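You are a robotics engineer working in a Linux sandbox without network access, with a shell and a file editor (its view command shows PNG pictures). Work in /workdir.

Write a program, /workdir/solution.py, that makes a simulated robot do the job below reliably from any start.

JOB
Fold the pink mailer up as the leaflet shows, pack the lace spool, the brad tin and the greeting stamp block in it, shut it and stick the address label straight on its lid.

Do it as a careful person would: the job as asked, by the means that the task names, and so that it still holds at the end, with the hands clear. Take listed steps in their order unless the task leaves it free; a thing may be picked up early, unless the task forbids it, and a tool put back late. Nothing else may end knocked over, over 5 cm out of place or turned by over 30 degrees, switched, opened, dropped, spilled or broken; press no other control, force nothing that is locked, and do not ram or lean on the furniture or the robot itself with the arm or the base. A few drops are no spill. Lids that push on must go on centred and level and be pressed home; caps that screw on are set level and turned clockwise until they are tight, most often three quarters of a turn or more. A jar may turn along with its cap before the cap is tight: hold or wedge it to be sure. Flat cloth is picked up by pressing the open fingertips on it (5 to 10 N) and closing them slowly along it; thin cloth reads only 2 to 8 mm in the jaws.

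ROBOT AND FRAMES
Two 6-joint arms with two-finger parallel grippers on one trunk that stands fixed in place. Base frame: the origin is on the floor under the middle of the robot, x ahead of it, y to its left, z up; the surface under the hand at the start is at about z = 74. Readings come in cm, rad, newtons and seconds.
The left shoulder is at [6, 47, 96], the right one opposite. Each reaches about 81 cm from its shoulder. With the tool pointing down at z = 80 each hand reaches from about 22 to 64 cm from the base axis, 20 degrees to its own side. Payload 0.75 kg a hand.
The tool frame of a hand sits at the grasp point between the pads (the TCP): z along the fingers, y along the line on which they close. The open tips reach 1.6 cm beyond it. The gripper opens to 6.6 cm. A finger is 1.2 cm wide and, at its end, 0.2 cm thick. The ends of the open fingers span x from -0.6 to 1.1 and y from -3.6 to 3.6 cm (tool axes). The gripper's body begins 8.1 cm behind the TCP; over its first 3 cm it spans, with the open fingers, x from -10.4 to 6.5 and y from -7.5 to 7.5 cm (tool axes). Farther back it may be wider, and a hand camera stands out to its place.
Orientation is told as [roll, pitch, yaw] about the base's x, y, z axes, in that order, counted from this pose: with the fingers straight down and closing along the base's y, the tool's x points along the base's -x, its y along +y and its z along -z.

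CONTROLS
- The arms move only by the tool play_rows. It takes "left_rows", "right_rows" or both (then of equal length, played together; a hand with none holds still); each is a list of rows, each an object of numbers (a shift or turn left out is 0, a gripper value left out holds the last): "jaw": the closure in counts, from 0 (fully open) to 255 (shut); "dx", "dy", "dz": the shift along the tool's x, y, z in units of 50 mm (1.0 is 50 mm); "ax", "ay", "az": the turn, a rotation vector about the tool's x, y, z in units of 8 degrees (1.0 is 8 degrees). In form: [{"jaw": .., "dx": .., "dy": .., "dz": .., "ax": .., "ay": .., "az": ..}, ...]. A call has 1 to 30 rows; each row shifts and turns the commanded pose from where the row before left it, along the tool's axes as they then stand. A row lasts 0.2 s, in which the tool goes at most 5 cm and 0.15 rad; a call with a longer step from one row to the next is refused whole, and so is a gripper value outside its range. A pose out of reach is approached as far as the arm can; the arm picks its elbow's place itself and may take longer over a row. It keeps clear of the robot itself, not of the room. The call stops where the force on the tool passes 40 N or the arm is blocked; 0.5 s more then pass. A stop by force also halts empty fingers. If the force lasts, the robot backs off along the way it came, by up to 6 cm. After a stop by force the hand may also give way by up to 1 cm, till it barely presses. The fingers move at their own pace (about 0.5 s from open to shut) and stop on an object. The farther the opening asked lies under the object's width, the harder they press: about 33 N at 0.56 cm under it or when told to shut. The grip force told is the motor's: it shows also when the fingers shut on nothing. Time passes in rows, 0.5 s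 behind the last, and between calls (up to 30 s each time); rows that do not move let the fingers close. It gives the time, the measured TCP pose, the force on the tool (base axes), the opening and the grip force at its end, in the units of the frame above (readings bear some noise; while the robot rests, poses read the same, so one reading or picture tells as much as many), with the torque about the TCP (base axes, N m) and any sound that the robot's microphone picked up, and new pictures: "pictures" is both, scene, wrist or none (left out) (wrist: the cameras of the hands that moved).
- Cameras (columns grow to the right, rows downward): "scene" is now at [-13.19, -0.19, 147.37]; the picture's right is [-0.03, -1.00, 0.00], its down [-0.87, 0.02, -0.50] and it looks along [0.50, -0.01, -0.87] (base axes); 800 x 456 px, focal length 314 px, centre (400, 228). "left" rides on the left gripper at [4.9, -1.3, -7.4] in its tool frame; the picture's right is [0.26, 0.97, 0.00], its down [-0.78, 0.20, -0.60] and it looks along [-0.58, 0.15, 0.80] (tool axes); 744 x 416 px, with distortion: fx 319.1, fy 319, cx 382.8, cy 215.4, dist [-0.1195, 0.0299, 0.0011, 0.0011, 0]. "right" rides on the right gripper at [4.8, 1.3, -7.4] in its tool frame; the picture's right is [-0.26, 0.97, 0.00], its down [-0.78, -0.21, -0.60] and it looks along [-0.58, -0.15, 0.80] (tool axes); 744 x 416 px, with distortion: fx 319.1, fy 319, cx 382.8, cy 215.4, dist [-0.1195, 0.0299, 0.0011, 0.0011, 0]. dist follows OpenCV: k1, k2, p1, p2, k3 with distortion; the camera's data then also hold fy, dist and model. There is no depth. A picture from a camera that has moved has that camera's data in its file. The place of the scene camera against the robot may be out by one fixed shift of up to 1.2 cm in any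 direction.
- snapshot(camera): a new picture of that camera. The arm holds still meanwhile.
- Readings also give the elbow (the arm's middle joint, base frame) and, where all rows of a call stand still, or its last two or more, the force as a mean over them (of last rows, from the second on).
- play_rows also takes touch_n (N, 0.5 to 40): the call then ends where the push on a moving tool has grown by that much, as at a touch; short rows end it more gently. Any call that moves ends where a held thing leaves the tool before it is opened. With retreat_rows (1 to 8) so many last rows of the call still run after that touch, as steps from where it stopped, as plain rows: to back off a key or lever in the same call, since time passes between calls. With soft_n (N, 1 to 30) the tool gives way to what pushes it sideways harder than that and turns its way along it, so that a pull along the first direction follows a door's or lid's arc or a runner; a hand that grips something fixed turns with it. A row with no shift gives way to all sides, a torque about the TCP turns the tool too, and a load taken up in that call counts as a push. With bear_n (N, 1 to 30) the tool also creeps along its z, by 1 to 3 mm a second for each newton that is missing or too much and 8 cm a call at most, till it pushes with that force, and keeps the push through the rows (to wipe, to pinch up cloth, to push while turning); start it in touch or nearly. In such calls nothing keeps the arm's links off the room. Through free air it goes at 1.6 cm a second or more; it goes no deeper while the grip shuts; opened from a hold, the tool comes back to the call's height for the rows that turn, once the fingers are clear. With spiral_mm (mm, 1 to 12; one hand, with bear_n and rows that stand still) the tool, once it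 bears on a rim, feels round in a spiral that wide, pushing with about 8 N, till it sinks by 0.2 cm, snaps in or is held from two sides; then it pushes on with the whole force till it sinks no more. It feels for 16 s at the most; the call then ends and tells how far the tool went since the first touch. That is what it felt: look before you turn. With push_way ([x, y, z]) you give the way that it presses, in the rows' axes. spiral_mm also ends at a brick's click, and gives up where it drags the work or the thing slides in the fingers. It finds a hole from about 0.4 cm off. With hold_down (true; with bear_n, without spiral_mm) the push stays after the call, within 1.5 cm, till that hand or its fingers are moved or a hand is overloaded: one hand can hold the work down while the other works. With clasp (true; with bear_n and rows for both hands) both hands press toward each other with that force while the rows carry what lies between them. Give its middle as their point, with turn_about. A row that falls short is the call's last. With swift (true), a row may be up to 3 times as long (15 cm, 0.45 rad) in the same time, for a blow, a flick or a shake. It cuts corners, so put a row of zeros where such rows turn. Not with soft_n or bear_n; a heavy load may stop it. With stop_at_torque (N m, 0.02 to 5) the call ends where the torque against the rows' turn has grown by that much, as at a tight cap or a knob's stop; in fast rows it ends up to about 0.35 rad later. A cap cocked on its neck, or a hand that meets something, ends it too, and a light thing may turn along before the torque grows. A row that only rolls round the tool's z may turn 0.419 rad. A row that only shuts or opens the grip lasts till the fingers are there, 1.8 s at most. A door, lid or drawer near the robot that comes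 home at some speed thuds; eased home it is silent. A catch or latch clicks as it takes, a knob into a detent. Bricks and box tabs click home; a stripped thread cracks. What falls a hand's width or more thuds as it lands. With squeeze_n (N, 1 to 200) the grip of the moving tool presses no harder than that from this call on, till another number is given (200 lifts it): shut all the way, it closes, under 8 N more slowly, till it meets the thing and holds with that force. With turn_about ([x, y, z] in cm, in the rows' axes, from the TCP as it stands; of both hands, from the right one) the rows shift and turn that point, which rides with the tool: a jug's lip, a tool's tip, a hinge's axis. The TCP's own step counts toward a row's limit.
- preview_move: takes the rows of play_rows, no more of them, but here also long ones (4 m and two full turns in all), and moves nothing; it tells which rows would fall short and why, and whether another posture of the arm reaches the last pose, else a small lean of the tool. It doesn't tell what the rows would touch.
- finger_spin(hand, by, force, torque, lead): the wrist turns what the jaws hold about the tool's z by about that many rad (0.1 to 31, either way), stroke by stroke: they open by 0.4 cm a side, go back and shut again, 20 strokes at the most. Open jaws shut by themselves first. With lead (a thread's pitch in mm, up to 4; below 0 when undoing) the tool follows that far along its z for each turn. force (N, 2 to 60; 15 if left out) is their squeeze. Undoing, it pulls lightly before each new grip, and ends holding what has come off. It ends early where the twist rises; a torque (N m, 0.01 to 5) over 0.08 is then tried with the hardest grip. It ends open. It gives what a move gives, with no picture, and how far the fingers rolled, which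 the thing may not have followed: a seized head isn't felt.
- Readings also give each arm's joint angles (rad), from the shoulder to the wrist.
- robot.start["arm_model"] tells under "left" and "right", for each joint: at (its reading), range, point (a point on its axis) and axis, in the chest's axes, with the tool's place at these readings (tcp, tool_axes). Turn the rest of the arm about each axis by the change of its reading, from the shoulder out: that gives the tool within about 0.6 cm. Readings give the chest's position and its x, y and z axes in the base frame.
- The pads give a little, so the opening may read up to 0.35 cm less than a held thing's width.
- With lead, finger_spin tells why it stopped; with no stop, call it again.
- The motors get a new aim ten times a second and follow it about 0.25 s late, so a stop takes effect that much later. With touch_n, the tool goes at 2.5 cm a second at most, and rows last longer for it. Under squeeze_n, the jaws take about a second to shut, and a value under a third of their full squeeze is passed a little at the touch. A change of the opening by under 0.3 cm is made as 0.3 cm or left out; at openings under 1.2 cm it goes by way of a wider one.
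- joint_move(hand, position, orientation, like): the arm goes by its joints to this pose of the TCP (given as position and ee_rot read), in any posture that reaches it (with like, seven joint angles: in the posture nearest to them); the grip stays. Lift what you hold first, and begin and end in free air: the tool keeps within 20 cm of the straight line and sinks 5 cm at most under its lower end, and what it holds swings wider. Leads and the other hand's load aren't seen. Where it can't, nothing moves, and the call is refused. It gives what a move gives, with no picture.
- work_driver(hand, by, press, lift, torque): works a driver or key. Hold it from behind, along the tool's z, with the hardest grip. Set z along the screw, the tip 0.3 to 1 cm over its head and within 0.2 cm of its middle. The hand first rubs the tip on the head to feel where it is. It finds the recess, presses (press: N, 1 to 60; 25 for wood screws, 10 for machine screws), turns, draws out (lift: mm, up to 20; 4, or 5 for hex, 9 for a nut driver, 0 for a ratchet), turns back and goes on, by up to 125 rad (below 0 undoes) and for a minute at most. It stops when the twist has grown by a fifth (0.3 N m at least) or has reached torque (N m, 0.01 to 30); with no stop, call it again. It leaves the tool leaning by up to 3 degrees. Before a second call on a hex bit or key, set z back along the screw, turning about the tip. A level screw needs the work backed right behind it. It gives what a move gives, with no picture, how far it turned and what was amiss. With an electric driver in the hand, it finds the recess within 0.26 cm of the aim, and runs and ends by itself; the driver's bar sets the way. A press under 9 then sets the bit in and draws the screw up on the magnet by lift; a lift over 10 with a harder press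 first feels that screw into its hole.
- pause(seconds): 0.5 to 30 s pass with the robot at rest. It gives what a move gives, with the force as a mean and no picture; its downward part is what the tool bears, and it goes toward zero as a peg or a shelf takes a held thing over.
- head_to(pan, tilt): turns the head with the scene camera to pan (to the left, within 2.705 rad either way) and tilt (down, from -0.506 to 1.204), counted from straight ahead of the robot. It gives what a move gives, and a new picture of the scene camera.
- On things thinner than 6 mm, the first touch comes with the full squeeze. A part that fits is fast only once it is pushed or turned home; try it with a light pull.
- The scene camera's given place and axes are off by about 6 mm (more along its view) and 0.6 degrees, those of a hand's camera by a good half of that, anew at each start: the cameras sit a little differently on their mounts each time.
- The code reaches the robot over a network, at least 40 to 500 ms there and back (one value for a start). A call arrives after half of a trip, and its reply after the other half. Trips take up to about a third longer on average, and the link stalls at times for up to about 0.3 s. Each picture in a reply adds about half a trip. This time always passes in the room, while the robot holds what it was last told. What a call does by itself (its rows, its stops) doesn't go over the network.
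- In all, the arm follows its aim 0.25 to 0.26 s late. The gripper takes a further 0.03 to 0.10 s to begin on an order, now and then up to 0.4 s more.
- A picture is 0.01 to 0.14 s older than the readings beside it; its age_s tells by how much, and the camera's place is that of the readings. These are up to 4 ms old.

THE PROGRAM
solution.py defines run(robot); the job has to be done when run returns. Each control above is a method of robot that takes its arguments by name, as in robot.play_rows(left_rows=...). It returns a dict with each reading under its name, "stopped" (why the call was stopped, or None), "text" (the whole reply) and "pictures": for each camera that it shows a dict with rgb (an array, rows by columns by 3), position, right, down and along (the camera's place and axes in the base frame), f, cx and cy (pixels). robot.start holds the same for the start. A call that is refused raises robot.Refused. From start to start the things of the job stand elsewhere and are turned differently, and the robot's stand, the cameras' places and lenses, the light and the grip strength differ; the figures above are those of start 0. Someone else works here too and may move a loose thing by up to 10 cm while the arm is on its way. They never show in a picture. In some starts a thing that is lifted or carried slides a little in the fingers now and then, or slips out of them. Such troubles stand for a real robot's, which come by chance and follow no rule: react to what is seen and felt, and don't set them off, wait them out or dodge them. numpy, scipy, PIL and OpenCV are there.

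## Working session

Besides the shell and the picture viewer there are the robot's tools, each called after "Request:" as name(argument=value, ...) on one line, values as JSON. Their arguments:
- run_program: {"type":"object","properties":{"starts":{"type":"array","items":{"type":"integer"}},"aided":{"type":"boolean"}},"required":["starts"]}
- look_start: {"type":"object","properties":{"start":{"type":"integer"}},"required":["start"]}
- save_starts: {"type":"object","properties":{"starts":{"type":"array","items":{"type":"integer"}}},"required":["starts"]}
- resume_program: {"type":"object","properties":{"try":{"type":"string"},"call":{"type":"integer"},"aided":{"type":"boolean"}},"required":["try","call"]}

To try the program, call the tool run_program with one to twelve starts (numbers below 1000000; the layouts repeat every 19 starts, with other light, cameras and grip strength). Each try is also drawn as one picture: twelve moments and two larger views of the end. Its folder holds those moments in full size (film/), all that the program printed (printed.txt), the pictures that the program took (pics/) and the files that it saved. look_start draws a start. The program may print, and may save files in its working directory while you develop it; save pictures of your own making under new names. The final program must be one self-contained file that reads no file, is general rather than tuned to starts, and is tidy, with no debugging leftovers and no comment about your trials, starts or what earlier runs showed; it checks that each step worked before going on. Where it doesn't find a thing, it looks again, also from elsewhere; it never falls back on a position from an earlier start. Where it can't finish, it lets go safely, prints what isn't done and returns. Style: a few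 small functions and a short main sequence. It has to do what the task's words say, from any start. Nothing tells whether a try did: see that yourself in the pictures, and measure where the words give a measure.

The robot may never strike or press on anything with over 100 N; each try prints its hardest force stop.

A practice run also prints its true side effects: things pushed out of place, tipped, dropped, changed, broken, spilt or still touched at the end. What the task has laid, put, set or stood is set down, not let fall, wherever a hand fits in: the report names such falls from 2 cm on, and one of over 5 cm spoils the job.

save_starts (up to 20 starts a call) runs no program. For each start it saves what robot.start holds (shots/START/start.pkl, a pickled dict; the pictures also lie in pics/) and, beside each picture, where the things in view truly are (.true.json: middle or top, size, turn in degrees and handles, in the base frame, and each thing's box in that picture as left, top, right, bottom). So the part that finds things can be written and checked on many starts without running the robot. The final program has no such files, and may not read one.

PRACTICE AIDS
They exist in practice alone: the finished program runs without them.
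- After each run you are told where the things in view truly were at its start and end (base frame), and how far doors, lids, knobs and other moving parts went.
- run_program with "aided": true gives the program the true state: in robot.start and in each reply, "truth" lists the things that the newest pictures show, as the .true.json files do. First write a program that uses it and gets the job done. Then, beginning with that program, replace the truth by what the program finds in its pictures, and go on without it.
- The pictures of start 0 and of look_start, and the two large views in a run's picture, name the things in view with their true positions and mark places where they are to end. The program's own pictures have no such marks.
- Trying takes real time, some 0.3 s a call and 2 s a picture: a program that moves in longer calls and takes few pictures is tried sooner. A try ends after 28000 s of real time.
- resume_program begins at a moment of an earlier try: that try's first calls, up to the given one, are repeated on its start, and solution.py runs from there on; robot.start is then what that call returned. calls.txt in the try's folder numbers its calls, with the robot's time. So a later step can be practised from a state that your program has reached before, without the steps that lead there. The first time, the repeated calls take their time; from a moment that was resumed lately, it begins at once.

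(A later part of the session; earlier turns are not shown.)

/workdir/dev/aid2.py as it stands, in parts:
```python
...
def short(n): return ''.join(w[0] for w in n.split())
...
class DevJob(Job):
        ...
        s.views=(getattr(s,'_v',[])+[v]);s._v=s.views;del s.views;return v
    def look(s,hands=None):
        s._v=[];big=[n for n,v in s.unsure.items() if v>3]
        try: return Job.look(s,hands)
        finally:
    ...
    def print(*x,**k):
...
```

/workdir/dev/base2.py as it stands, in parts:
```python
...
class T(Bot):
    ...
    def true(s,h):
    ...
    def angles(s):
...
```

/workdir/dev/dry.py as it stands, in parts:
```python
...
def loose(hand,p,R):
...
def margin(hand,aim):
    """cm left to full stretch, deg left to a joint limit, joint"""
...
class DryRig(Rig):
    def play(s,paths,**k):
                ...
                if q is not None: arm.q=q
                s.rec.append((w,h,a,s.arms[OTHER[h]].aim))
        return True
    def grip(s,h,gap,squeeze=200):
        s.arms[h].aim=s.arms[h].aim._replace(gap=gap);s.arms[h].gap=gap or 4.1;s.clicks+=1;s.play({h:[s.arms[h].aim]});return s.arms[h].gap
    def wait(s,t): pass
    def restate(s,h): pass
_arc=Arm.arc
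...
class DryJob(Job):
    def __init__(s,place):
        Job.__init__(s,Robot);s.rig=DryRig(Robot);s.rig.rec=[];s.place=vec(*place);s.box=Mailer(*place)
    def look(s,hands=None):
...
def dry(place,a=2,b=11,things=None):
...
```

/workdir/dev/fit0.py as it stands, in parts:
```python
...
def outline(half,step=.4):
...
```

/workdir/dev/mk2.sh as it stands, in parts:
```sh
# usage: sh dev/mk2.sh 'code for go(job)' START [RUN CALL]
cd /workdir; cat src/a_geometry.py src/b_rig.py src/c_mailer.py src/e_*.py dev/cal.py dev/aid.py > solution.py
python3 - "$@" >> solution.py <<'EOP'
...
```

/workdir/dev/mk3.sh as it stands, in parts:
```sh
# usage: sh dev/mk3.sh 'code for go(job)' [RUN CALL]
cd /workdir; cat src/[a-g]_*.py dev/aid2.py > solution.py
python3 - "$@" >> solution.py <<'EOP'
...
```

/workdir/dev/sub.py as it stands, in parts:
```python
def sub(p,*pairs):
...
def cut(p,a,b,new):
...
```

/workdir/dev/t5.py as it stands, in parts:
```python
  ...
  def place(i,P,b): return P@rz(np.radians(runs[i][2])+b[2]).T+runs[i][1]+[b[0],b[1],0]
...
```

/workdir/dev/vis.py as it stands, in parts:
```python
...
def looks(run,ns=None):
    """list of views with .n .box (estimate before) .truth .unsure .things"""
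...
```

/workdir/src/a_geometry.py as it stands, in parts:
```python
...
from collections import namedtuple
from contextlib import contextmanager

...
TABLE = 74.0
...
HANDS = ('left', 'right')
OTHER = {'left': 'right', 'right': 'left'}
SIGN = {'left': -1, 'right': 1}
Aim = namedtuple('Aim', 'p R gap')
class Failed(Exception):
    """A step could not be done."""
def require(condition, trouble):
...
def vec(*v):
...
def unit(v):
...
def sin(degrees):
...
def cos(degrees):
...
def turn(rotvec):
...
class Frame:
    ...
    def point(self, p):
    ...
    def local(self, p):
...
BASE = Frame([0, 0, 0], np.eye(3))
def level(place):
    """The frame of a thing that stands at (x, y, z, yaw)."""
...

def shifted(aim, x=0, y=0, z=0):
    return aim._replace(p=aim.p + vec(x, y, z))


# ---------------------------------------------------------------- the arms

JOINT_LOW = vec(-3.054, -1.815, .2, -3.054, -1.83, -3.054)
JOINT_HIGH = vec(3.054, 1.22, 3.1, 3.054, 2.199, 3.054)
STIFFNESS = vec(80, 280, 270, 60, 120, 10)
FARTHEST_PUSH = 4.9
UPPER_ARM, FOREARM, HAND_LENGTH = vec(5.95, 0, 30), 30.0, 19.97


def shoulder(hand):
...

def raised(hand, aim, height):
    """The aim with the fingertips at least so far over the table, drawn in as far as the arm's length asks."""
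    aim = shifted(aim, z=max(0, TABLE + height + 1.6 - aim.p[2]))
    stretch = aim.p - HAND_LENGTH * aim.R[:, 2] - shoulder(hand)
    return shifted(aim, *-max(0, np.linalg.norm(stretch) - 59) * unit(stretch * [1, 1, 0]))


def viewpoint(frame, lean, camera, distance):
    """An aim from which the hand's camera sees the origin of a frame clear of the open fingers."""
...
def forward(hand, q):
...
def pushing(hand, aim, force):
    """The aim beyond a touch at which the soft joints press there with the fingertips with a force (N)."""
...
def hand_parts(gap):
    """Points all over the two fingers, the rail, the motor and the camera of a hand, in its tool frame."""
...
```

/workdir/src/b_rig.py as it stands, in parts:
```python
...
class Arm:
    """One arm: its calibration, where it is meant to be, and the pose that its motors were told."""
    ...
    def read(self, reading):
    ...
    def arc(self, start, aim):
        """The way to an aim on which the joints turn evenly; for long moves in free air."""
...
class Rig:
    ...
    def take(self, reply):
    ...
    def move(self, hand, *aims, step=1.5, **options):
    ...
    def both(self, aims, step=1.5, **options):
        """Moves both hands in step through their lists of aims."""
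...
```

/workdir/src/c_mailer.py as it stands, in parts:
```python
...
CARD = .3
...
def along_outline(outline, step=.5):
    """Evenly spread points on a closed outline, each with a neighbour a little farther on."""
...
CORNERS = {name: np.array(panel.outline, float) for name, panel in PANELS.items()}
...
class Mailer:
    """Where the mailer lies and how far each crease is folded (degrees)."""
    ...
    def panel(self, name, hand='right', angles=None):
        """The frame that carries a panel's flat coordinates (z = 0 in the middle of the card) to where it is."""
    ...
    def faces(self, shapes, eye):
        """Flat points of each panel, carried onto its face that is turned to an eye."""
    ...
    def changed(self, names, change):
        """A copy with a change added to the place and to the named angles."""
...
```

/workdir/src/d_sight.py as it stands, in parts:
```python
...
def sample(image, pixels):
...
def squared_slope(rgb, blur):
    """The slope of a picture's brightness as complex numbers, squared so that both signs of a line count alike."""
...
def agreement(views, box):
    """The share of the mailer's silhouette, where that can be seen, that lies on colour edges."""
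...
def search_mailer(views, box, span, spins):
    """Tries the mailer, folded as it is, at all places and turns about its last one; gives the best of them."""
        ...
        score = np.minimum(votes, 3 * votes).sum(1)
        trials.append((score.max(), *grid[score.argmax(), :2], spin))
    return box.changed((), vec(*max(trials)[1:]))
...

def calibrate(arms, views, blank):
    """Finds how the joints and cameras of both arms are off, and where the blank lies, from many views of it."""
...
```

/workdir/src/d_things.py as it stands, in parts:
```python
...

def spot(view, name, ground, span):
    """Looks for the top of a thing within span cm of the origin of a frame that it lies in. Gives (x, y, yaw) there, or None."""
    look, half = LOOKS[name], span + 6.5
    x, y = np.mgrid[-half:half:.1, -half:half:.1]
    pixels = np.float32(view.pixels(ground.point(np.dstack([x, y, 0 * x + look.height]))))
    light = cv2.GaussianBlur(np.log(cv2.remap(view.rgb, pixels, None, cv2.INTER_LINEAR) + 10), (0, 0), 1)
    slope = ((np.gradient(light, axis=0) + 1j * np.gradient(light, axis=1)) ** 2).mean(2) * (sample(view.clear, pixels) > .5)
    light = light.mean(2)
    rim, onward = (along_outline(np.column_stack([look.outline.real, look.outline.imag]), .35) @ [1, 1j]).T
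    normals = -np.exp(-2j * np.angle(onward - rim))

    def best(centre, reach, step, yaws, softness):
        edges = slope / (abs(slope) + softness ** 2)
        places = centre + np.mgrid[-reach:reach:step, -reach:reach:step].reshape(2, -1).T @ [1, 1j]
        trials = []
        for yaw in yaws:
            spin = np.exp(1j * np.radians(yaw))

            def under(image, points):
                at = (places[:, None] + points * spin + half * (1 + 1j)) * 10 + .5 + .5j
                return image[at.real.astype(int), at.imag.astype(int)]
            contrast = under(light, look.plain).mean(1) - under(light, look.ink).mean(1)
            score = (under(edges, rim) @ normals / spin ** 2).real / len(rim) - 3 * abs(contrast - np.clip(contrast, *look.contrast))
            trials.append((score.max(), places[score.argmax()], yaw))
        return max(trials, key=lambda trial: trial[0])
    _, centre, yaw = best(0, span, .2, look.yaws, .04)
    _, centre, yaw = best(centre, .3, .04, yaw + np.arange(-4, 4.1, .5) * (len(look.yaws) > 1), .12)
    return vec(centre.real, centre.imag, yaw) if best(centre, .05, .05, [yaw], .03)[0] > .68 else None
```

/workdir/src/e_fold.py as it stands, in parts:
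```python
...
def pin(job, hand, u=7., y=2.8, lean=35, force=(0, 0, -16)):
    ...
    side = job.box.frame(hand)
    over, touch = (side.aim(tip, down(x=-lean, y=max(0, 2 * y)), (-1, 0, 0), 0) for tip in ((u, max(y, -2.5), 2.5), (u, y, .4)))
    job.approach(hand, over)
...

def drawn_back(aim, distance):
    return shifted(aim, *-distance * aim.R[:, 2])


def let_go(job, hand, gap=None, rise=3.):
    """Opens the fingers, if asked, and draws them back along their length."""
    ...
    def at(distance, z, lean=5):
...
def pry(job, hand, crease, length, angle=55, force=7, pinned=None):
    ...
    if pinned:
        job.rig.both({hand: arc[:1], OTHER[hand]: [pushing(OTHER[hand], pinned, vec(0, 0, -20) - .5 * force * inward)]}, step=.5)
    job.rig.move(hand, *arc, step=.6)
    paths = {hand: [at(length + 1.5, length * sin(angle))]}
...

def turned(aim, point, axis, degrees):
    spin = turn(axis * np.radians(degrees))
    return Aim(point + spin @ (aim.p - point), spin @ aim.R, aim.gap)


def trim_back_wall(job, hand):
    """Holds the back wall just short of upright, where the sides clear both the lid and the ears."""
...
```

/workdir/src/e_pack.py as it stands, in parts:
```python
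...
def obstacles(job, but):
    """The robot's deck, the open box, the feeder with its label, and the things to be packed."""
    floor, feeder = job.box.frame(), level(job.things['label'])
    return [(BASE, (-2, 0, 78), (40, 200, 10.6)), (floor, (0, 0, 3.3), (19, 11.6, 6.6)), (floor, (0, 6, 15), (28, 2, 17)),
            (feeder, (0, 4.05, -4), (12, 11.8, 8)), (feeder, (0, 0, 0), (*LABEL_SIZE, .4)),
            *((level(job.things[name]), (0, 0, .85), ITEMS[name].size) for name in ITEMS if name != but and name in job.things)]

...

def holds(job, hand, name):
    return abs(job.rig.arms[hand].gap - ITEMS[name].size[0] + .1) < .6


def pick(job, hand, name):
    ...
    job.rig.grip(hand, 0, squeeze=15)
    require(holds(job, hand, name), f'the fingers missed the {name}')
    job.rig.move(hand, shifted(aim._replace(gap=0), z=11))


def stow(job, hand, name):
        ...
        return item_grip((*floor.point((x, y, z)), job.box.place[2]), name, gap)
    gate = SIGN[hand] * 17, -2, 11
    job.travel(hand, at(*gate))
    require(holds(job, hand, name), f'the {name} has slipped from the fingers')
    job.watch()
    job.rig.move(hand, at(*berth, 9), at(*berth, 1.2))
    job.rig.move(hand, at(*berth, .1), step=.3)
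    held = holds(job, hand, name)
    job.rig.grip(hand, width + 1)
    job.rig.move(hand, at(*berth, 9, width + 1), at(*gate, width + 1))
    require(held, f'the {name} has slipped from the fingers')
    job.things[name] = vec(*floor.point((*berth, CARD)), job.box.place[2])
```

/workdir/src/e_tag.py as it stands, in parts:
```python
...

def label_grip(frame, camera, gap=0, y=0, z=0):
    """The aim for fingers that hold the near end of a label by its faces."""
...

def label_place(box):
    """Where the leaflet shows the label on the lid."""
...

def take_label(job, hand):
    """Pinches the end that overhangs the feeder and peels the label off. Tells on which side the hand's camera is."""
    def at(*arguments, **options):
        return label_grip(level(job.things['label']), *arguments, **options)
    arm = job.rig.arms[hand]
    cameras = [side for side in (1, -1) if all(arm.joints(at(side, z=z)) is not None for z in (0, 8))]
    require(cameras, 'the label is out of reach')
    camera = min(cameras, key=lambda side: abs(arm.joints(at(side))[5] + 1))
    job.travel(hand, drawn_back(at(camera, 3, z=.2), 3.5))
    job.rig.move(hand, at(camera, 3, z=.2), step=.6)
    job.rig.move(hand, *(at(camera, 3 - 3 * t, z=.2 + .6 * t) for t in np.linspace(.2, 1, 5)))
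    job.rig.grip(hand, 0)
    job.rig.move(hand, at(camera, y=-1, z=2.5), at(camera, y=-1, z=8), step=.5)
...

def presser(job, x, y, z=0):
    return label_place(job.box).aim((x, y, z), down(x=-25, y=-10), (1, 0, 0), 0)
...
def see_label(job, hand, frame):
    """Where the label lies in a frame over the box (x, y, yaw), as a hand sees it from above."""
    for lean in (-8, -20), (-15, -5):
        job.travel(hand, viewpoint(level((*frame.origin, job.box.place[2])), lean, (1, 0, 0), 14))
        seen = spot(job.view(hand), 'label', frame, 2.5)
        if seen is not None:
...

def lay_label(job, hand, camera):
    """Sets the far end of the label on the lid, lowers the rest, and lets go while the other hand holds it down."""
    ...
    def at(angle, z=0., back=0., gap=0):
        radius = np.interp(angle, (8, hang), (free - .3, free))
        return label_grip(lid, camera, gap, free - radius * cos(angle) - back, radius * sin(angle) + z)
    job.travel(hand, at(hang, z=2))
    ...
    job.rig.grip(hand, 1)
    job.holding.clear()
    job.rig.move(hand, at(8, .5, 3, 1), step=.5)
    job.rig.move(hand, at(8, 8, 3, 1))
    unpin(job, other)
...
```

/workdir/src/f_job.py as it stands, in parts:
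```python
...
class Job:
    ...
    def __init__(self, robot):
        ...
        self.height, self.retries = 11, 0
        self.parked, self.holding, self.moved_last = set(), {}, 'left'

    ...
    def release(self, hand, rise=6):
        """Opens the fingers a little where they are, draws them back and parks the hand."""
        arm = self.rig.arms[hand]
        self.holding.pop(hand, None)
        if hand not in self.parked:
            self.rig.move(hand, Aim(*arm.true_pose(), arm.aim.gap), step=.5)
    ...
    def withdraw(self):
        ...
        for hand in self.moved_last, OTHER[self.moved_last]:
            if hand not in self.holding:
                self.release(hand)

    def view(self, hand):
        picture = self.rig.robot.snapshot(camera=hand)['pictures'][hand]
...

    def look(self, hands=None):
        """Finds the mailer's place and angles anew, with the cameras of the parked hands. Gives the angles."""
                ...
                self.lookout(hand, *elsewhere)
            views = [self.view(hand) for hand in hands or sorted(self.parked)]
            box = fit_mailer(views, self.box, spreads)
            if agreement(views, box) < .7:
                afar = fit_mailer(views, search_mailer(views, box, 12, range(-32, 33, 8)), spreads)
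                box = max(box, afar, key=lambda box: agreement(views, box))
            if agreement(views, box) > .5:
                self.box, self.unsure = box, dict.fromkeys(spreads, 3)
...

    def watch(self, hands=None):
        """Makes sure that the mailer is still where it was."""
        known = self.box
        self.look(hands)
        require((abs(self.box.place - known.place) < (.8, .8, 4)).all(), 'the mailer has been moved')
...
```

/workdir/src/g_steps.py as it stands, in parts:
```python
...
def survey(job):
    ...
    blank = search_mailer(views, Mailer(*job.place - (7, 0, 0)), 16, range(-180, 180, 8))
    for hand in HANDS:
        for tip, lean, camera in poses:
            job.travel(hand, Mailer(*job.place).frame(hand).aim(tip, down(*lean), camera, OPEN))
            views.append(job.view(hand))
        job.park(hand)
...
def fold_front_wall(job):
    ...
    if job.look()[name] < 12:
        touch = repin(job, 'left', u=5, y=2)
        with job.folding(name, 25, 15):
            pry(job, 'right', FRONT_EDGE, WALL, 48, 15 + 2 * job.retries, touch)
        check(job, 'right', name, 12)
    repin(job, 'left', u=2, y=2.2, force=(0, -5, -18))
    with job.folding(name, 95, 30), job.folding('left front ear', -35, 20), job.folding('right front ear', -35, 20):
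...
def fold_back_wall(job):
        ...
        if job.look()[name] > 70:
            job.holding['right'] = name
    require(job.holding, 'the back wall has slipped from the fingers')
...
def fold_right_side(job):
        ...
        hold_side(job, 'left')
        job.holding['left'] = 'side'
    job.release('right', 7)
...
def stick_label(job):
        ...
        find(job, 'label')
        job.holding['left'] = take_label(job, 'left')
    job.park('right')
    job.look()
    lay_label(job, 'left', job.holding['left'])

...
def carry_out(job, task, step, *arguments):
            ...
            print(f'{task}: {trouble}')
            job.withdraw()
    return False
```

```bash
cd /workdir && sed -n '28,40p' runs/060_start0/out.txt | cut -c1-260; tail -12 runs/060_start0/calls.txt; python3 - <<'E'
import pickle
L=pickle.load(open('/workdir/runs/060_start0/log.pkl','rb'))
for l in L:
    t=l['r']['text']
    for x in t.split('\n'):
        if 'slid' in x or 'slip' in x or 'heard' in x: print(l.get('n'),x[:200])
E
```

```text
200 go.stow l [-3.4 1.3 0.5] e[0.1 -0.1 0] F[7 -3 2] w3.8/16 |  tin[39.1 -3.8 74.4 166]t1 
201 stow.grip l [-3.4 1.3 0.5] e[0.1 -0.1 -0.1] F[-6 3 3] w4.8 |  box[37.9 -0.3 -89 0] block[36.1 -0.5 74.2 -90]t0 
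202 go.stow l [16.9 -1.9 11.6] e[-0.1 0.1 0.1] F[-4 3 -2] w4.8 |  
203 tr l [33.5 -7.7 11.5] e[0 -0.1 0.2] F[-2 4 -2] w6.0 |  
204 tr l [35 -9.4 12.1] e[0 -0.1 0.2] F[-1 1 -1] w6.0 |  
206 tr l [35.1 -9.4 0.8] e[0.1 -0.1 -0.1] F[2 -2 10] w6.0 |  
207 pick.grip l [35 -9.1 0.7] e[0 0.2 -0.2] F[-2 2 7] w4.1/13 |  spool[27.8 34.6 74.4 88]t0 
208 go.pick l [35 -9 12.1] e[0 0.2 0.2] F[1 0 -3] w4.1/12 |  spool[28.1 34.6 85.8 89]t1 
209 tr l [22.5 -2.3 10.9] e[-0.2 0 -0.1] F[2 -3 1] w4.1/15 |  spool[35.1 22.1 84.8 -118]t13 
210 tr l [16.7 -1.9 11.4] e[-0.3 0.1 0] F[3 -2 1] w4.1/16 |  spool[35.5 16.3 85.2 -166]t0 
211 go.stow l [3.4 1.3 1.7] e[-0.1 -0.1 0] F[-1 -1 2] w4.0/16 |  spool[39 3 75.4 -166]t0 
212 go.stow l [3.5 1.2 0.5] e[0 -0.2 0] F[4 -2 4] w4.1/16 |  spool[39 3.1 74.4 -166]t0 
213 stow.grip l [3.6 1.2 0.5] e[0.1 -0.2 0] F[-1 0 -1] w5.0 |  spool[38.9 3.2 74.2 -166]t0 
204 567.1 s play_rows
205 567.3 s snapshot
206 570.0 s play_rows
207 572.3 s play_rows
208 574.6 s play_rows
209 581.5 s play_rows
210 584.0 s play_rows
211 588.0 s play_rows
212 589.5 s play_rows
213 591.3 s play_rows
214 595.3 s play_rows
215 595.5 s snapshot
```

```bash
cd /workdir && cat dev/sub.py; python3 - <<'E'
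exec(open('dev/sub.py').read())
sub('src/e_fold.py',
 ("""    for hand in HANDS:
        job.travel(hand, at(hand, start, 5))
    job.watch(HANDS)
""","""    for hand in HANDS:
        job.approach(hand, at(hand, start, 3))
"""),
 ("y=max(0, 2 * y))","y=max(0, 4 * y - 16))"),
 ("""        job.rig.both({hand: arc[:1], OTHER[hand]: [pushing(OTHER[hand], pinned, vec(0, 0, -20) - .5 * force * inward)]}, step=.5)
""","""        brace = pushing(OTHER[hand], pinned, vec(0, 0, -20) - .5 * force * inward)
        require(job.rig.both({hand: arc[:1], OTHER[hand]: [brace]}, step=1.2), 'the hands do not brace the blank')
"""))
sub('src/g_steps.py',
 ("touch = repin(job, 'left', u=5, y=2)","touch = repin(job, 'left', u=5, y=3)"),
 ("WALL, 48, 15 + 2 * job.retries, touch)","WALL, 48, 15, touch)"),
 ("repin(job, 'left', u=2, y=2.2, force=(0, -5, -18))","repin(job, 'left', u=2, y=2.5, lean=33, force=(0, -4, -18))"))
sub('src/f_job.py',
 ("def look(self, hands=None):","def look(self):"),
 ("for hand in hands or sorted(self.parked)]","for hand in sorted(self.parked)]"),
 ("""            box = fit_mailer(views, self.box, spreads)
            if agreement(views, box) < .7:
                afar = fit_mailer(views, search_mailer(views, box, 12, range(-32, 33, 8)), spreads)
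                box = max(box, afar, key=lambda box: agreement(views, box))
""","""            box = refit_mailer(views, self.box, spreads)
"""),
 ("def watch(self, hands=None):","def watch(self):"),("self.look(hands)","self.look()"))
sub('src/d_sight.py',("def calibrate(",'''def refit_mailer(views, box, spreads):
    """Fits the mailer; where it agrees badly, also with its creases loosened and as if it had been moved."""
    fits = [fit_mailer(views, box, spreads)]
    if agreement(views, fits[0]) < .7:
        fits.append(fit_mailer(views, box, {name: max(spread, 10) for name, spread in spreads.items()}))
        fits.append(fit_mailer(views, search_mailer(views, fits[0], 12, range(-32, 33, 8)), spreads))
    return max(fits, key=lambda fit: agreement(views, fit) + .08 * (fit is fits[0]))


def calibrate('''))
sub('dev/aid2.py',("def look(s,hands=None):","def look(s):"),("Job.look(s,hands)","Job.look(s)"))
sub('src/d_things.py',
 ("""    slope = ((np.gradient(light, axis=0) + 1j * np.gradient(light, axis=1)) ** 2).mean(2) * (sample(view.clear, pixels) > .5)
    light = light.mean(2)
""","""    clear = sample(view.clear, pixels) > .5
    slope, light = ((np.gradient(light, axis=0) + 1j * np.gradient(light, axis=1)) ** 2).mean(2) * clear, light.mean(2)
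"""),
 ("""            trials.append((score.max(),""","""            score -= 3 * under(~clear, np.append(look.ink, look.plain)).mean(1)
            trials.append((score.max(),"""))
E
cat > /tmp/t2.py <<'E'
exec(open('dev/vis.py').read())
for run,ns in (('081_start3',[97]),('081_start18',None)):
    for v in looks(run,ns):
        sp={n:s for n,s in v.unsure.items() if s}
        if run.endswith('18') and not 85<v.n<95: continue
        t=time.time();b=refit_mailer([v],v.box,sp)
        print(v.n,f'{time.time()-t:.1f}s a{agreement([v],b):.2f}',b.place-v.truth.place,*[f'{short(n)}={b.angles[n]:.0f}/{v.truth.angles[n]:.0f}' for n in sp])
for run in '081_start9','081_start3','081_start18','081_start4':
    for v in looks(run,[40]): print(run,spot(v,'label',level((41,29,82,0)),13))
E
python3 /tmp/t2.py
```

```text
def sub(p,*pairs):
    s=open('/workdir/src/'+p).read()
    for a,b in pairs:
        assert a in s,(p,a)
        s=s.replace(a,b)
    open('/workdir/src/'+p,'w').write(s)
def cut(p,a,b,new):
    s=open('/workdir/src/'+p).read();i=s.index(a);j=s.index(b,i) if b else len(s)
    open('/workdir/src/'+p,'w').write(s[:i]+new+s[j:])Traceback (most recent call last):
  File "<stdin>", line 2, in <module>
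  File "<string>", line 2, in sub
FileNotFoundError: [Errno 2] No such file or directory: '/workdir/src/src/e_fold.py'
Traceback (most recent call last):
  File "/tmp/t2.py", line 6, in <module>
    t=time.time();b=refit_mailer([v],v.box,sp)
                    ^^^^^^^^^^^^
NameError: name 'refit_mailer' is not defined. Did you mean: 'fit_mailer'?
```

```bash
cd /workdir && python3 - <<'E'
exec(open('dev/sub.py').read())
sub('e_fold.py',
 ("""    for hand in HANDS:
        job.travel(hand, at(hand, start, 5))
    job.watch(HANDS)
""","""    for hand in HANDS:
        job.approach(hand, at(hand, start, 3))
"""),
 ("y=max(0, 2 * y))","y=max(0, 4 * y - 16))"),
 ("""        job.rig.both({hand: arc[:1], OTHER[hand]: [pushing(OTHER[hand], pinned, vec(0, 0, -20) - .5 * force * inward)]}, step=.5)
""","""        brace = pushing(OTHER[hand], pinned, vec(0, 0, -20) - .5 * force * inward)
        require(job.rig.both({hand: arc[:1], OTHER[hand]: [brace]}, step=1.2), 'the hands do not brace the blank')
"""))
sub('g_steps.py',
 ("touch = repin(job, 'left', u=5, y=2)","touch = repin(job, 'left', u=5, y=3)"),
 ("WALL, 48, 15 + 2 * job.retries, touch)","WALL, 48, 15, touch)"),
 ("repin(job, 'left', u=2, y=2.2, force=(0, -5, -18))","repin(job, 'left', u=2, y=2.5, lean=33, force=(0, -4, -18))"))
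sub('f_job.py',
 ("def look(self, hands=None):","def look(self):"),
 ("for hand in hands or sorted(self.parked)]","for hand in sorted(self.parked)]"),
 ("""            box = fit_mailer(views, self.box, spreads)
            if agreement(views, box) < .7:
                afar = fit_mailer(views, search_mailer(views, box, 12, range(-32, 33, 8)), spreads)
                box = max(box, afar, key=lambda box: agreement(views, box))
""","""            box = refit_mailer(views, self.box, spreads)
"""),
 ("def watch(self, hands=None):","def watch(self):"),("self.look(hands)","self.look()"))
sub('d_sight.py',("def calibrate(",'''def refit_mailer(views, box, spreads):
    """Fits the mailer; where it agrees badly, also with its creases loosened and as if it had been moved."""
    fits = [fit_mailer(views, box, spreads)]
    if agreement(views, fits[0]) < .7:
        fits.append(fit_mailer(views, box, {name: max(spread, 10) for name, spread in spreads.items()}))
        fits.append(fit_mailer(views, search_mailer(views, fits[0], 12, range(-32, 33, 8)), spreads))
    return max(fits, key=lambda fit: agreement(views, fit) + .08 * (fit is fits[0]))


def calibrate('''))
sub('../dev/aid2.py',("def look(s,hands=None):","def look(s):"),("Job.look(s,hands)","Job.look(s)"))
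sub('d_things.py',
 ("""    slope = ((np.gradient(light, axis=0) + 1j * np.gradient(light, axis=1)) ** 2).mean(2) * (sample(view.clear, pixels) > .5)
    light = light.mean(2)
""","""    clear = sample(view.clear, pixels) > .5
    slope, light = ((np.gradient(light, axis=0) + 1j * np.gradient(light, axis=1)) ** 2).mean(2) * clear, light.mean(2)
"""),
 ("""            trials.append((score.max(),""","""            score -= 3 * under(~clear, np.append(look.ink, look.plain)).mean(1)
            trials.append((score.max(),"""))
E
python3 /tmp/t2.py
```

```text
97 1.2s a0.95 [-0.33 -0.23  0.22] fw=84/83 rfe=-2/-1 lfe=-1/-1
89 0.8s a0.77 [-0.84 -0.81  0.55] fw=93/85 rfe=-11/-8 lfe=-1/-8
91 0.2s a0.84 [-0.87 -0.81 -0.39] fw=91/85 rfe=-10/-8 lfe=-0/-8
93 0.3s a0.95 [-0.53 -0.34 -1.28] fw=86/85 rfe=-8/-8 lfe=-9/-8
94 0.2s a0.80 [-0.84 -0.77 -0.51] fw=92/85 rfe=-10/-8 lfe=0/-8
081_start9 None
081_start3 None
081_start18 [-2.18  0.26 84.  ]
081_start4 None
```

```bash
cd /workdir && python3 - <<'E'
exec(open('dev/sub.py').read())
cut('d_things.py','def spot(',None,'''def spot(view, name, ground, span):
    """Looks for the top of a thing within span cm of the origin of a frame that it lies in. Gives (x, y, yaw) there, or None."""
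    look, half = LOOKS[name], span + 6.5
    x, y = np.mgrid[-half:half:.1, -half:half:.1]
    pixels = np.float32(view.pixels(ground.point(np.dstack([x, y, 0 * x + look.height]))))
    flat, clear = cv2.remap(view.rgb, pixels, None, cv2.INTER_LINEAR), sample(view.clear, pixels) > .5
    light, slope = cv2.GaussianBlur(np.log(flat + 10), (0, 0), 1).mean(2), -squared_slope(flat, 1).conj() * clear
    rim, onward = (along_outline(np.column_stack([look.outline.real, look.outline.imag]), .35) @ [1, 1j]).T
    normals = -np.exp(-2j * np.angle(onward - rim))

    def under(image, points):
        at = (points + half * (1 + 1j)) * 10 + .5 + .5j
        return image[at.real.astype(int), at.imag.astype(int)]

    def shade(points):
        return np.average(under(light, points), 1, under(clear, points) + 1e-6)

    def best(centre, reach, step, yaws, softness):
        edges, trials = slope / (abs(slope) + softness ** 2), []
        places = centre + np.mgrid[-reach:reach:step, -reach:reach:step].reshape(2, -1).T @ [[1], [1j]]
        for yaw in yaws:
            spin = np.exp(1j * np.radians(yaw))
            contrast = shade(places + look.plain * spin) - shade(places + look.ink * spin)
            score = (under(edges, places + rim * spin) @ normals / spin ** 2).real / len(rim)
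            score -= 3 * abs(contrast - np.clip(contrast, *look.contrast))
            trials.append((score.max(), places[score.argmax(), 0], yaw))
        return max(trials, key=lambda trial: trial[0])
    _, centre, yaw = best(0, span, .2, look.yaws, .04)
    _, centre, yaw = best(centre, .3, .04, yaw + np.arange(-4, 4.1, .5) * (len(look.yaws) > 1), .12)
    return vec(centre.real, centre.imag, yaw) if best(centre, .05, .05, [yaw], .03)[0] > .68 else None
''')
cut('d_sight.py','def refit_mailer','def calibrate(','''def refit_mailer(views, box, spreads):
    """Fits the mailer; where it agrees badly, also with its creases loosened and as if it had been moved."""
    fits = [fit_mailer(views, box, spreads)]
    if agreement(views, fits[0]) < .85:
        fits.append(fit_mailer(views, box, {name: max(spread, 10) for name, spread in spreads.items()}))
    if agreement(views, fits[-1]) < .7:
        fits.append(fit_mailer(views, search_mailer(views, fits[0], 12, range(-32, 33, 8)), spreads))
    return max(fits, key=lambda fit: agreement(views, fit) + .08 * (fit is fits[0]))


''')
E
python3 /tmp/t2.py
```

```text
97 0.8s a0.95 [-0.33 -0.23  0.22] fw=84/83 rfe=-2/-1 lfe=-1/-1
89 1.5s a0.77 [-0.84 -0.81  0.55] fw=93/85 rfe=-11/-8 lfe=-1/-8
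91 0.7s a0.92 [-0.58 -0.52 -1.3 ] fw=86/85 rfe=-7/-8 lfe=-5/-8
93 0.3s a0.95 [-0.53 -0.34 -1.28] fw=86/85 rfe=-8/-8 lfe=-9/-8
94 0.7s a0.98 [-0.57 -0.48 -1.35] fw=87/85 rfe=-7/-8 lfe=-3/-8
081_start9 [  9.14  -2.9  270.  ]
081_start3 None
081_start18 [-2.18  0.26 84.  ]
081_start4 [ -5.86  -3.22 271.5 ]
```

```bash
cd /workdir && python3 - <<'E'
s=open('dev/dry.py').read()
s=s.replace("s.rec.append((w,h,a,s.arms[OTHER[h]].aim))","s.rec.append((w,h,a,s.arms[OTHER[h]].aim));s.more.append((bool(k.get('free')),s.job.box.changed((),vec(0,0,0)),dict(s.job.things),s.job.step))")
s=s.replace("s.rig.rec=[];","s.rig.rec=[];s.rig.more=[];s.rig.job=s;s.step=0;")
s=s.replace("def look(s,hands=None):","def look(s):")
s=s.replace("s.arms[h].gap=gap or 4.1;","s.arms[h].gap=gap or 4.1;")
s=s.replace("    def wait(s,t): pass","    def wait(s,t): pass\n    def take(s,r): pass")
s+='''
Arm.true_pose=lambda s,q=None: s.aim[:2] if hasattr(s,'aim') else forward(s.hand,s.q)
def layout(n):
    import json;T={}
    for f in glob.glob(f'/workdir/shots/{n}/pics/*.true.json'):
        for x in json.load(open(f))['things']: T[{'greeting stamp block':'stamp block','address label':'label'}.get(x['name'],x['name'])]=x
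    return {k:vec(*T[k]['centre'][:2],LOOKS[k].bottom,T[k]['yaw']) for k in LOOKS},vec(*T['pink mailer']['centre'][:2],T['pink mailer']['yaw'])
def whole(n,a=2,b=20,things=None):
    th,_=layout(n);th.update(things or {})
    job=DryJob((37.1,np.clip(th['label'][1]-34.5,-7.7,-5.8),-90));job.things=th;job.park(*HANDS);job.rig.rec.clear();job.rig.more.clear()
    for k,st in enumerate(STEPS[:b]):
        if k<2: continue
        job.step=k
        try: st[1](job,*st[2:])
        except Failed as e: print('FAILED',n,k,e)
    return job
def dist(P,blocks):
    out=[]
    for frame,middle,size in blocks:
        b=abs(frame.local(P)-middle)-np.divide(size,2);out.append((np.linalg.norm(np.maximum(b,0),axis=1)+np.minimum(b.max(1),0)).min())
    return out
def report(job,a=2,lim=1.2,only_free=True):
    from scipy.spatial import cKDTree
    out={}
    for (w,h,aim,o),(free,box,things,k) in zip(job.rig.rec,job.rig.more):
        if k<a: continue
        P=aim.p+np.vstack(hand_parts(aim.gap))@aim.R.T;F=level(things['label']);B={'deck':(BASE,(-2,0,78),(40,200,10.6))}
        B['feeder']=(F,(0,4.05,-4),(12,11.8,8))
        if free:
            for nm,c in CORNERS.items():
                if nm!='base' and box.panel(nm).point(np.c_[c,0*c[:,0]])[:,2].max()>75: B[nm]=(box.panel(nm),(*(c.min(0)+c.max(0))/2,0),(*np.ptp(c,axis=0),CARD))
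        D=dict(zip(B,dist(P,B.values())))
        D['other']=cKDTree(P[::2]).query(o.p+np.vstack(hand_parts(o.gap))[::2]@o.R.T)[0].min()-1
        r,m,j=margin(h,aim);D['reach']=r;D[f'j{j}']=m/4
        for nm,d in D.items():
            if d<lim: key=f"{k}{h[0]} {w.split('.')[-1]}{'*' if free else ''}";out.setdefault(key,{});out[key][nm]=min(out[key].get(nm,9),d)
    return out
def show(out): return '; '.join(k+' '+','.join(f'{"".join(w[0] for w in n.split()) if " " in n else n}={d:.1f}' for n,d in v.items()) for k,v in out.items())
'''
open('dev/dry.py','w').write(s)
E
cat > /tmp/d2.py <<'E'
exec(open('dev/dry.py').read())
a=int(sys.argv[1])
for n in map(int,sys.argv[2:] or range(19)):
    print(n,show(report(whole(n),a)),flush=True)
E
time python3 /tmp/d2.py 2 4; python3 /tmp/d2.py 11 18 9 11 3
```

```text
4 2r pry deck=1.1; 2r fold_flat* fw=0.8; 3l pin* fw=0.6; 3r sweep_front_ear* rfe=1.1; 4r fold_flat* rbe=0.8; 5l sweep_front_ear* lfe=0.5; 6l pry other=0.9; 6l fold_flat* lbe=0.8,feeder=0.8; 6l fold_flat feeder=0.8; 9l raise_side feeder=0.5; 10l hold_side* low=1.0,liw=1.0,lwt=1.2; 11l lookout* tf=1.0; 12l pick feeder=1.2; 12l grip feeder=1.2; 13l pick feeder=1.1; 13l grip feeder=1.1; 14l hold_front* lfe=1.0,low=1.0,lwt=0.6,liw=0.6; 15r pinch_wing* rlw=0.9; 16r hold_front* tf=-0.0,rlw=-0.1,rfe=1.0,row=1.0,rwt=0.6,riw=0.6; 16l pinch_wing* llw=0.9; 17r close_lid* tf=1.0; 18l lay_label* j5=0.3; 18r see_label* reach=-1.7; 18r lay_label reach=-0.2; 18l lay_label j5=1.0; 19r see_label* reach=0.7
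18 11l lookout* tf=1.0; 13l stow* tf=0.0; 14l hold_front* lfe=1.0,low=1.0,lwt=0.6,liw=0.6; 15r pinch_wing* rlw=0.9; 16r hold_front* tf=-0.0,rlw=-0.1,rfe=1.0,row=1.0,rwt=0.6,riw=0.6; 16l pinch_wing* llw=0.9; 17r close_lid* tf=1.0; 18l take_label* j4=-0.5; 18l take_label j4=0.4; 18l lay_label j4=0.4,j5=1.0; 18l lay_label* j4=0.4,j5=0.3; 18r see_label* reach=-1.7; 18r lay_label reach=-0.2; 19r see_label* reach=0.7
9 11l lookout* tf=1.0; 14l hold_front* lfe=1.0,low=1.0,lwt=0.6,liw=0.6; 15r pinch_wing* rlw=0.9; 16r hold_front* tf=-0.0,rlw=-0.1,rfe=1.0,row=1.0,rwt=0.6,riw=0.6; 16l pinch_wing* llw=0.9; 17r close_lid* tf=1.0; 18l lay_label* j5=0.3; 18r see_label* reach=-1.7; 18r lay_label reach=-0.2; 18l lay_label j5=1.0; 19r see_label* reach=0.7
11 11l lookout* tf=1.0; 14l hold_front* lfe=1.0,low=1.0,lwt=0.6,liw=0.6; 15r pinch_wing* rlw=0.9; 16r hold_front* tf=-0.0,rlw=-0.1,rfe=1.0,row=1.0,rwt=0.6,riw=0.6; 16l pinch_wing* llw=0.9; 17r close_lid* tf=1.0; 18l lay_label* j5=0.3; 18r see_label* reach=-1.7; 18r lay_label reach=-0.2; 18l lay_label j5=1.0; 19r see_label* reach=0.7
3 11l lookout* tf=1.0; 14l hold_front* lfe=1.0,low=1.0,lwt=0.6,liw=0.6; 15r pinch_wing* rlw=0.9; 16r hold_front* tf=-0.0,rlw=-0.1,rfe=1.0,row=1.0,rwt=0.6,riw=0.6; 16l pinch_wing* llw=0.9; 17r close_lid* tf=1.0; 18l lay_label* j5=0.3; 18r see_label* reach=-1.7; 18r lay_label reach=-0.2; 18l lay_label j5=1.0; 19r see_label* reach=0.7
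real	0m6.765s
user	0m6.807s
sys	0m0.101s
```

```bash
cd /workdir && cat > /tmp/d3.py <<'E'
exec(open('dev/dry.py').read())
np.set_printoptions(precision=0,suppress=True,linewidth=170)
def q(a):
    x=loose('left',a.p,a.R);return None if x is None else np.degrees(x)
lid=label_place(Mailer(38.5,0,-90))
for cam in 1,-1:
    print('cam',cam,'lay',q(label_grip(lid,cam,0,2.1,7.1)),q(label_grip(lid,cam,0,.4,1)),q(label_grip(lid,cam,0,-2.6,9)))
    for n in 0,3,4,5,9,11,18:
        th,_=layout(n);F=level(th['label'])
        a=drawn_back(label_grip(F,cam,z=.2),3.5)
        print(' ',n,q(label_grip(F,cam)),q(label_grip(F,cam,0,-1,8)),q(raised('left',a,15)),q(raised('left',a,11)))
print(np.degrees(JOINT_LOW),np.degrees(JOINT_HIGH))
E
python3 /tmp/d3.py; for d in 081_start18 080_start5 080_start1; do sed -n '/^== 16 /,/^== 17 /p' runs/$d/out.txt | cut -c1-130 | head -12; done
```

```text
cam 1 lay [  72.   41.   75.  -54.   61. -171.] [  74.   46.   78.  -58.   57. -162.] [  77.   37.   78.  -53.   65. -169.]
  0 [  49.   11.  148. -113.   36. -117.] [  51.   -9.  146.  -81.   34. -154.] [  54.  -10.  149.  -81.   36. -151.] [  54.   -0.  151.  -97.   36. -131.]
  3 [  39.    9.  151. -121.   35. -113.] [  41.  -12.  149.  -84.   31. -154.] [  44.  -13.  152.  -84.   33. -152.] [  44.   -3.  154. -103.   34. -129.]
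  4 [  64.   13.  144.  -91.   43. -122.] [  66.   -5.  142.  -70.   47. -149.] [  70.   -5.  143.  -69.   49. -147.] [  70.    3.  145.  -78.   46. -133.]
  5 [  41.   12.  144. -130.   30. -114.] [  43.   -6.  143.  -91.   24. -156.] [  45.   -7.  146.  -92.   25. -152.] [  45.    1.  148. -114.   28. -128.]
  9 [  40.   21.  127. -104.   30. -134.] [  42.    7.  126.  -78.   30. -163.] [  44.    6.  129.  -80.   31. -159.] [  44.   13.  130.  -93.   31. -144.]
  11 [  31.   19.  132. -125.   25. -123.] [  32.    4.  131.  -87.   21. -163.] [  33.    2.  134.  -91.   22. -158.] [  33.    9.  136. -112.   24. -135.]
  18 [ 21.  54.  60.  12. 112. -76.] [ 20.  50.  52.  13. 124. -73.] [ 20.  55.  43.  13. 128. -72.] [ 20.  58.  46.  12. 123. -74.]
cam -1 lay [ 72.  42.  73. -54.  61.   8.] [ 74.  47.  76. -58.  58.  17.] [ 77.  38.  76. -53.  65.  11.]
  0 [  50.   11.  147. -112.   36.   63.] [ 52.  -8. 146. -80.  35.  26.] [ 55.  -9. 148. -80.  37.  29.] [ 55.   0. 150. -95.  37.  48.]
  3 [  40.    9.  151. -119.   35.   66.] [ 42. -11. 149. -83.  32.  26.] [ 45. -12. 151. -83.  34.  29.] [  45.   -3.  154. -101.   34.   50.]
  4 [ 65.  13. 143. -90.  43.  57.] [ 67.  -4. 141. -69.  48.  31.] [ 70.  -4. 142. -69.  49.  33.] [ 70.   4. 144. -77.  46.  46.]
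  5 [  42.   13.  144. -128.   30.   65.] [ 44.  -5. 143. -90.  24.  24.] [ 46.  -7. 146. -91.  26.  27.] [  46.    2.  148. -112.   28.   51.]
  9 [  41.   21.  126. -103.   30.   45.] [ 42.   8. 125. -77.  31.  16.] [ 44.   7. 128. -79.  32.  20.] [ 44.  13. 130. -92.  31.  36.]
  11 [  31.   19.  131. -123.   25.   56.] [ 32.   4. 130. -86.  21.  17.] [ 34.   3. 134. -90.  22.  22.] [  34.   10.  135. -110.   24.   44.]
  18 [ 20.  54.  61.  11. 112. 104.] [ 20.  50.  53.  12. 124. 106.] [ 19.  55.  44.  13. 128. 107.] [ 19.  57.  47.  12. 123. 106.]
[-175. -104.   11. -175. -105. -175.] [175.  70. 178. 175. 126. 175.]
== 16 the left wing from call 417
  419 look lr a0.79 [-0.4 -0.4 -0.9] 
420 tr r [3.7 -5.7 22.2] e[-0.2 -0.1 0] F[2 -2 1] w3.0 |  
  421 look l a0.76 [-0.4 -0.3 -1.1] 
422 tr r [4 -5.9 4.4] e[0.1 -0.2 -0.1] F[0 1 2] w3.0 |  
423 hold_front.grip r [4.1 -5.9 4.2] e[0.2 -0.3 -0.3] F[2 -1 5] w0.2 |  box[37 0 -86 0] tin[38.3 -3.4 74.2 -76]t0 block[34.5 -0.2 
424 fold_wing.hold_front r [4 -5.9 4.2] e[-0.6 0.3 1.1] F[-1 -1 14] w0.2 |  spool[38.1 3.9 74.4 105]t0 tin[38.3 -3.3 74.4 -75]t0 
  425 look l a0.74 [-0.4 -0.4 -1.3] 
426 tr l [12.3 10.9 11.1] e[0 0 0] F[0 1 2] w6.6 |  
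427 fold_wing.pinch_wing l [5.5 4.1 11.2] e[0.5 0.6 -0.1] F[6 -2 3] w3.1 | llw=136 
428 fold_wing.pinch_wing l [4.5 5.2 11] e[0.4 0.5 -0.1] F[6 -4 2] w1.1 | llw=169 
429 fold_wing.pinch_wing l [4.4 5.6 11.1] e[0.2 0.2 0] F[7 -6 4] w0.7/16 | llw=172 spool[38.2 3.8 74.4 105]t0 
== 16 the left wing from call 671
  673 look lr a0.81 [0.2 0 0.2] 
674 tr r [3.8 -5.7 22.1] e[-0.1 -0.1 -0.1] F[4 -3 -1] w3.1 |  
  675 look l a0.85 [0.1 0.1 0.5] 
676 tr r [3.9 -5.8 4.6] e[0 -0.2 0.1] F[-1 0 2] w3.1 |  
677 hold_front.grip r [3.9 -5.7 4.5] e[0 0 0] F[-1 2 4] w0.2 |  
678 fold_wing.hold_front r [3.9 -5.7 4.4] e[-0.7 0.5 1.5] F[-3 1 14] w0.2 |  
  679 look l a0.76 [0.3 0.1 1.9] 
680 tr l [12.4 11 11.1] e[0.1 0.1 0] F[-1 0 1] w6.6 |  
681 fold_wing.pinch_wing l [4.9 4.4 11.3] e[0.4 0.5 0.1] F[5 -4 2] w2.5 | llw=145 
682 fold_wing.pinch_wing l [4.4 5.3 11.3] e[0.4 0.5 0.1] F[5 -4 2] w1.2 | llw=167 l=-1 
683 fold_wing.pinch_wing l [4.3 5.7 11.3] e[0.2 0.2 0.2] F[7 -6 4] w0.7/14 | llw=172 
== 16 the left wing from call 457
  459 look lr a0.86 [0.5 0.3 0.4] lwt=90/80 liw=90/99 rlw=117/103
460 tr r [3.9 -5.7 22.2] e[0 -0.1 0] F[1 -2 1] w3.0 |  
  461 look l a0.81 [0.6 0.3 1.2] lwt=90/80 liw=90/99 rlw=114/103
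462 tr r [4.1 -5.8 4.3] e[0.2 -0.1 -0.2] F[0 1 2] w3.0 |  
463 hold_front.grip r [4.1 -5.7 4.3] e[0.2 -0.1 -0.2] F[1 1 4] w0.2 |  
464 fold_wing.hold_front r [4.1 -5.7 4.3] e[-0.5 0.5 1.3] F[0 0 16] w0.2 |  
  465 look l a0.80 [1 0.4 3.9] tf=66/54 lwt=90/80 liw=90/99 rlw=114/103
466 tr l [12.4 11 11] e[0.1 0 -0.1] F[0 0 0] w6.6 |  
467 fold_wing.pinch_wing l [4.9 4.4 11.2] e[0.4 0.4 -0.1] F[4 -4 1] w2.6 | llw=145 
468 fold_wing.pinch_wing l [4.4 5.2 11.2] e[0.3 0.3 0] F[4 -5 1] w1.3 | llw=165 
469 fold_wing.pinch_wing l [4.4 5.6 11.2] e[0.3 0 0.1] F[5 -6 3] w0.8/13 | llw=172 
```

```bash
cd /workdir && python3 - <<'E'
exec(open('dev/sub.py').read())
sub('a_geometry.py',
('''def raised(hand, aim, height):
    """The aim with the fingertips at least so far over the table, drawn in as far as the arm's length asks."""
    aim = shifted(aim, z=max(0, TABLE + height + 1.6 - aim.p[2]))
''','''def raised(hand, aim, height):
    """The aim with the fingertips at least so far over the table, righted and drawn in as far as the arm needs."""
    along, away = aim.R[:, 2], unit((aim.p - shoulder(hand)) * [1, 1, 0])
    righting = turn(np.cross(along, away) * max(0, -along @ away - .45))
    aim = shifted(aim._replace(R=righting @ aim.R), z=max(0, TABLE + height + 1.6 - aim.p[2]))
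'''),
('''def shifted(aim, x=0, y=0, z=0):
    return aim._replace(p=aim.p + vec(x, y, z))
''','''def shifted(aim, x=0, y=0, z=0):
    return aim._replace(p=aim.p + vec(x, y, z))


def drawn_back(aim, distance):
    return shifted(aim, *-distance * aim.R[:, 2])


def turned(aim, point, axis, degrees):
    spin = turn(axis * np.radians(degrees))
    return Aim(point + spin @ (aim.p - point), spin @ aim.R, aim.gap)
'''))
sub('e_fold.py',('''def drawn_back(aim, distance):
    return shifted(aim, *-distance * aim.R[:, 2])


''',''),('''def turned(aim, point, axis, degrees):
    spin = turn(axis * np.radians(degrees))
    return Aim(point + spin @ (aim.p - point), spin @ aim.R, aim.gap)


''',''))
sub('e_pack.py',
('''    """The robot's deck, the open box, the feeder with its label, and the things to be packed."""
    floor, feeder = job.box.frame(), level(job.things['label'])
    return [(BASE, (-2, 0, 78), (40, 200, 10.6)), (floor, (0, 0, 3.3), (19, 11.6, 6.6)), (floor, (0, 6, 15), (28, 2, 17)),
            (feeder, (0, 4.05, -4), (12, 11.8, 8)), (feeder, (0, 0, 0), (*LABEL_SIZE, .4)),
''','''    """The robot's deck, the feeder with its label, the mailer's panels, and the things to be packed."""
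    feeder = level(job.things['label'])
    return [(BASE, (-2, 0, 78), (40, 200, 10.6)), (feeder, (0, 4.05, -4), (12, 11.8, 8)), (feeder, (0, 0, 0), (*LABEL_SIZE, .4)),
            *((job.box.panel(name), (*(c.min(0) + c.max(0)) / 2, 0), (*np.ptp(c, axis=0), CARD))
              for name, c in CORNERS.items() if name != 'base'),
'''),
('''def holds(job, hand, name):
    return abs(job.rig.arms[hand].gap - ITEMS[name].size[0] + .1) < .6
''','''def check_hold(job, hand, name):
    if abs(job.rig.arms[hand].gap - ITEMS[name].size[0] + .1) > .6:
        job.taken_from.pop(hand, None)
        raise Failed(f'the {name} is not in the fingers')
'''),
('''    require(holds(job, hand, name), f'the fingers missed the {name}')
    job.rig.move(hand, shifted(aim._replace(gap=0), z=11))
''','''    check_hold(job, hand, name)
    job.taken_from[hand] = job.rig.arms[hand].aim
    job.rig.move(hand, shifted(job.taken_from[hand], z=11))
'''),
('''    gate = SIGN[hand] * 17, -2, 11
    job.travel(hand, at(*gate))
    require(holds(job, hand, name), f'the {name} has slipped from the fingers')
    job.watch()
    job.rig.move(hand, at(*berth, 9), at(*berth, 1.2))
    job.rig.move(hand, at(*berth, .1), step=.3)
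    held = holds(job, hand, name)
    job.rig.grip(hand, width + 1)
    job.rig.move(hand, at(*berth, 9, width + 1), at(*gate, width + 1))
    require(held, f'the {name} has slipped from the fingers')
''','''    gate = SIGN[hand] * 26, -2, 12
    job.travel(hand, at(*gate))
    job.watch()
    try:
        for aim, step in (at(*berth, 9), 1.5), (at(*berth, 1.2), 1.5), (at(*berth, .1), .3):
            check_hold(job, hand, name)
            job.rig.move(hand, aim, step=step)
        check_hold(job, hand, name)
        del job.taken_from[hand]
    finally:
        job.rig.grip(hand, width + 1)
        job.rig.move(hand, at(*berth, 9, width + 1), at(*gate, width + 1))
'''))
cut('e_tag.py','def label_grip','def label_place','''def label_grip(frame, gap=0, y=0, z=0):
    """The aim for fingers that hold the near end of a label by its faces."""
    return frame.aim((0, y + BITE - LABEL_SIZE[1] / 2, z), (0, cos(PITCH), -sin(PITCH)), (-1, 0, 0), gap)


''')
cut('e_tag.py','def take_label','def presser','''def take_label(job, hand):
    """Pinches the end that overhangs the feeder and peels the label off."""
    label = level(job.things['label'])
    job.travel(hand, drawn_back(label_grip(label, 3, z=.2), 3.5))
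    job.rig.move(hand, label_grip(label, 3, z=.2), step=.6)
    job.rig.move(hand, *(label_grip(label, 3 - 3 * t, z=.2 + .6 * t) for t in np.linspace(.2, 1, 5)))
    job.rig.grip(hand, 0)
    job.taken_from[hand], peeled = job.rig.arms[hand].aim, label_grip(label, y=-1, z=2.5)
    job.rig.move(hand, peeled, raised(hand, peeled, 15), step=.5)


''')
sub('e_tag.py',
('''    for lean in (-8, -20), (-15, -5):
        job.travel(hand, viewpoint(level((*frame.origin, job.box.place[2])), lean, (1, 0, 0), 14))
''','''    for lean, camera in ((-15, 0), (0, 1, 0)), ((-18, -5), (1, 0, 0)):
        job.travel(hand, viewpoint(level((*frame.origin, job.box.place[2])), lean, camera, 14))
'''),
("def lay_label(job, hand, camera):","def lay_label(job, hand):"),
("label_grip(lid, camera, gap,","label_grip(lid, gap,"),
("    job.holding.clear()\n","    job.holding.clear()\n    del job.taken_from[hand]\n"))
sub('g_steps.py',
('''        job.holding['left'] = take_label(job, 'left')
''','''        take_label(job, 'left')
        job.holding.add('left')
'''),("lay_label(job, 'left', job.holding['left'])","lay_label(job, 'left')"),
("job.holding['right'] = name","job.holding.add('right')"),("job.holding['left'] = 'side'","job.holding.add('left')"))
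sub('f_job.py',
("self.parked, self.holding, self.moved_last = set(), {}, 'left'","self.parked, self.holding, self.taken_from, self.moved_last = set(), set(), {}, 'left'"),
('''        """Opens the fingers a little where they are, draws them back and parks the hand."""
        arm = self.rig.arms[hand]
        self.holding.pop(hand, None)
''','''        """Puts back what the hand carries, opens the fingers a little, draws them back and parks the hand."""
        arm = self.rig.arms[hand]
        self.holding.discard(hand)
        if hand in self.taken_from:
            self.travel(hand, self.taken_from.pop(hand))
'''),
('''            if hand not in self.holding:
                self.release(hand)
''','''            if hand not in self.holding:
                with suppress(Failed, self.rig.robot.Refused):
                    self.release(hand)
'''))
sub('a_geometry.py',("import contextmanager","import contextmanager, suppress"))
sub('g_steps.py',('''            job.withdraw()
    return False''','''            job.withdraw()
    job.holding.clear()
    job.withdraw()
    return False'''))
E
python3 /tmp/d2.py 11 | sed -E 's/14l hold_front[^;]*;//; s/15r pinch[^;]*;//; s/16r hold_front[^;]*;//; s/16l pinch[^;]*;//; s/17r close_lid[^;]*;?//; s/11l lookout[^;]*;//'
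```

```text
0      
1      
2      
3      
4  12l pick feeder=1.2; 12l grip feeder=1.2; 13l pick feeder=1.1; 13l grip feeder=1.1;     
5      
6  12l pick feeder=1.2; 12l grip feeder=1.2;     
7      
8      
9      
10      
11      
12      
13      
14      
15      
16      
17      
18       18l take_label* j4=1.1
```

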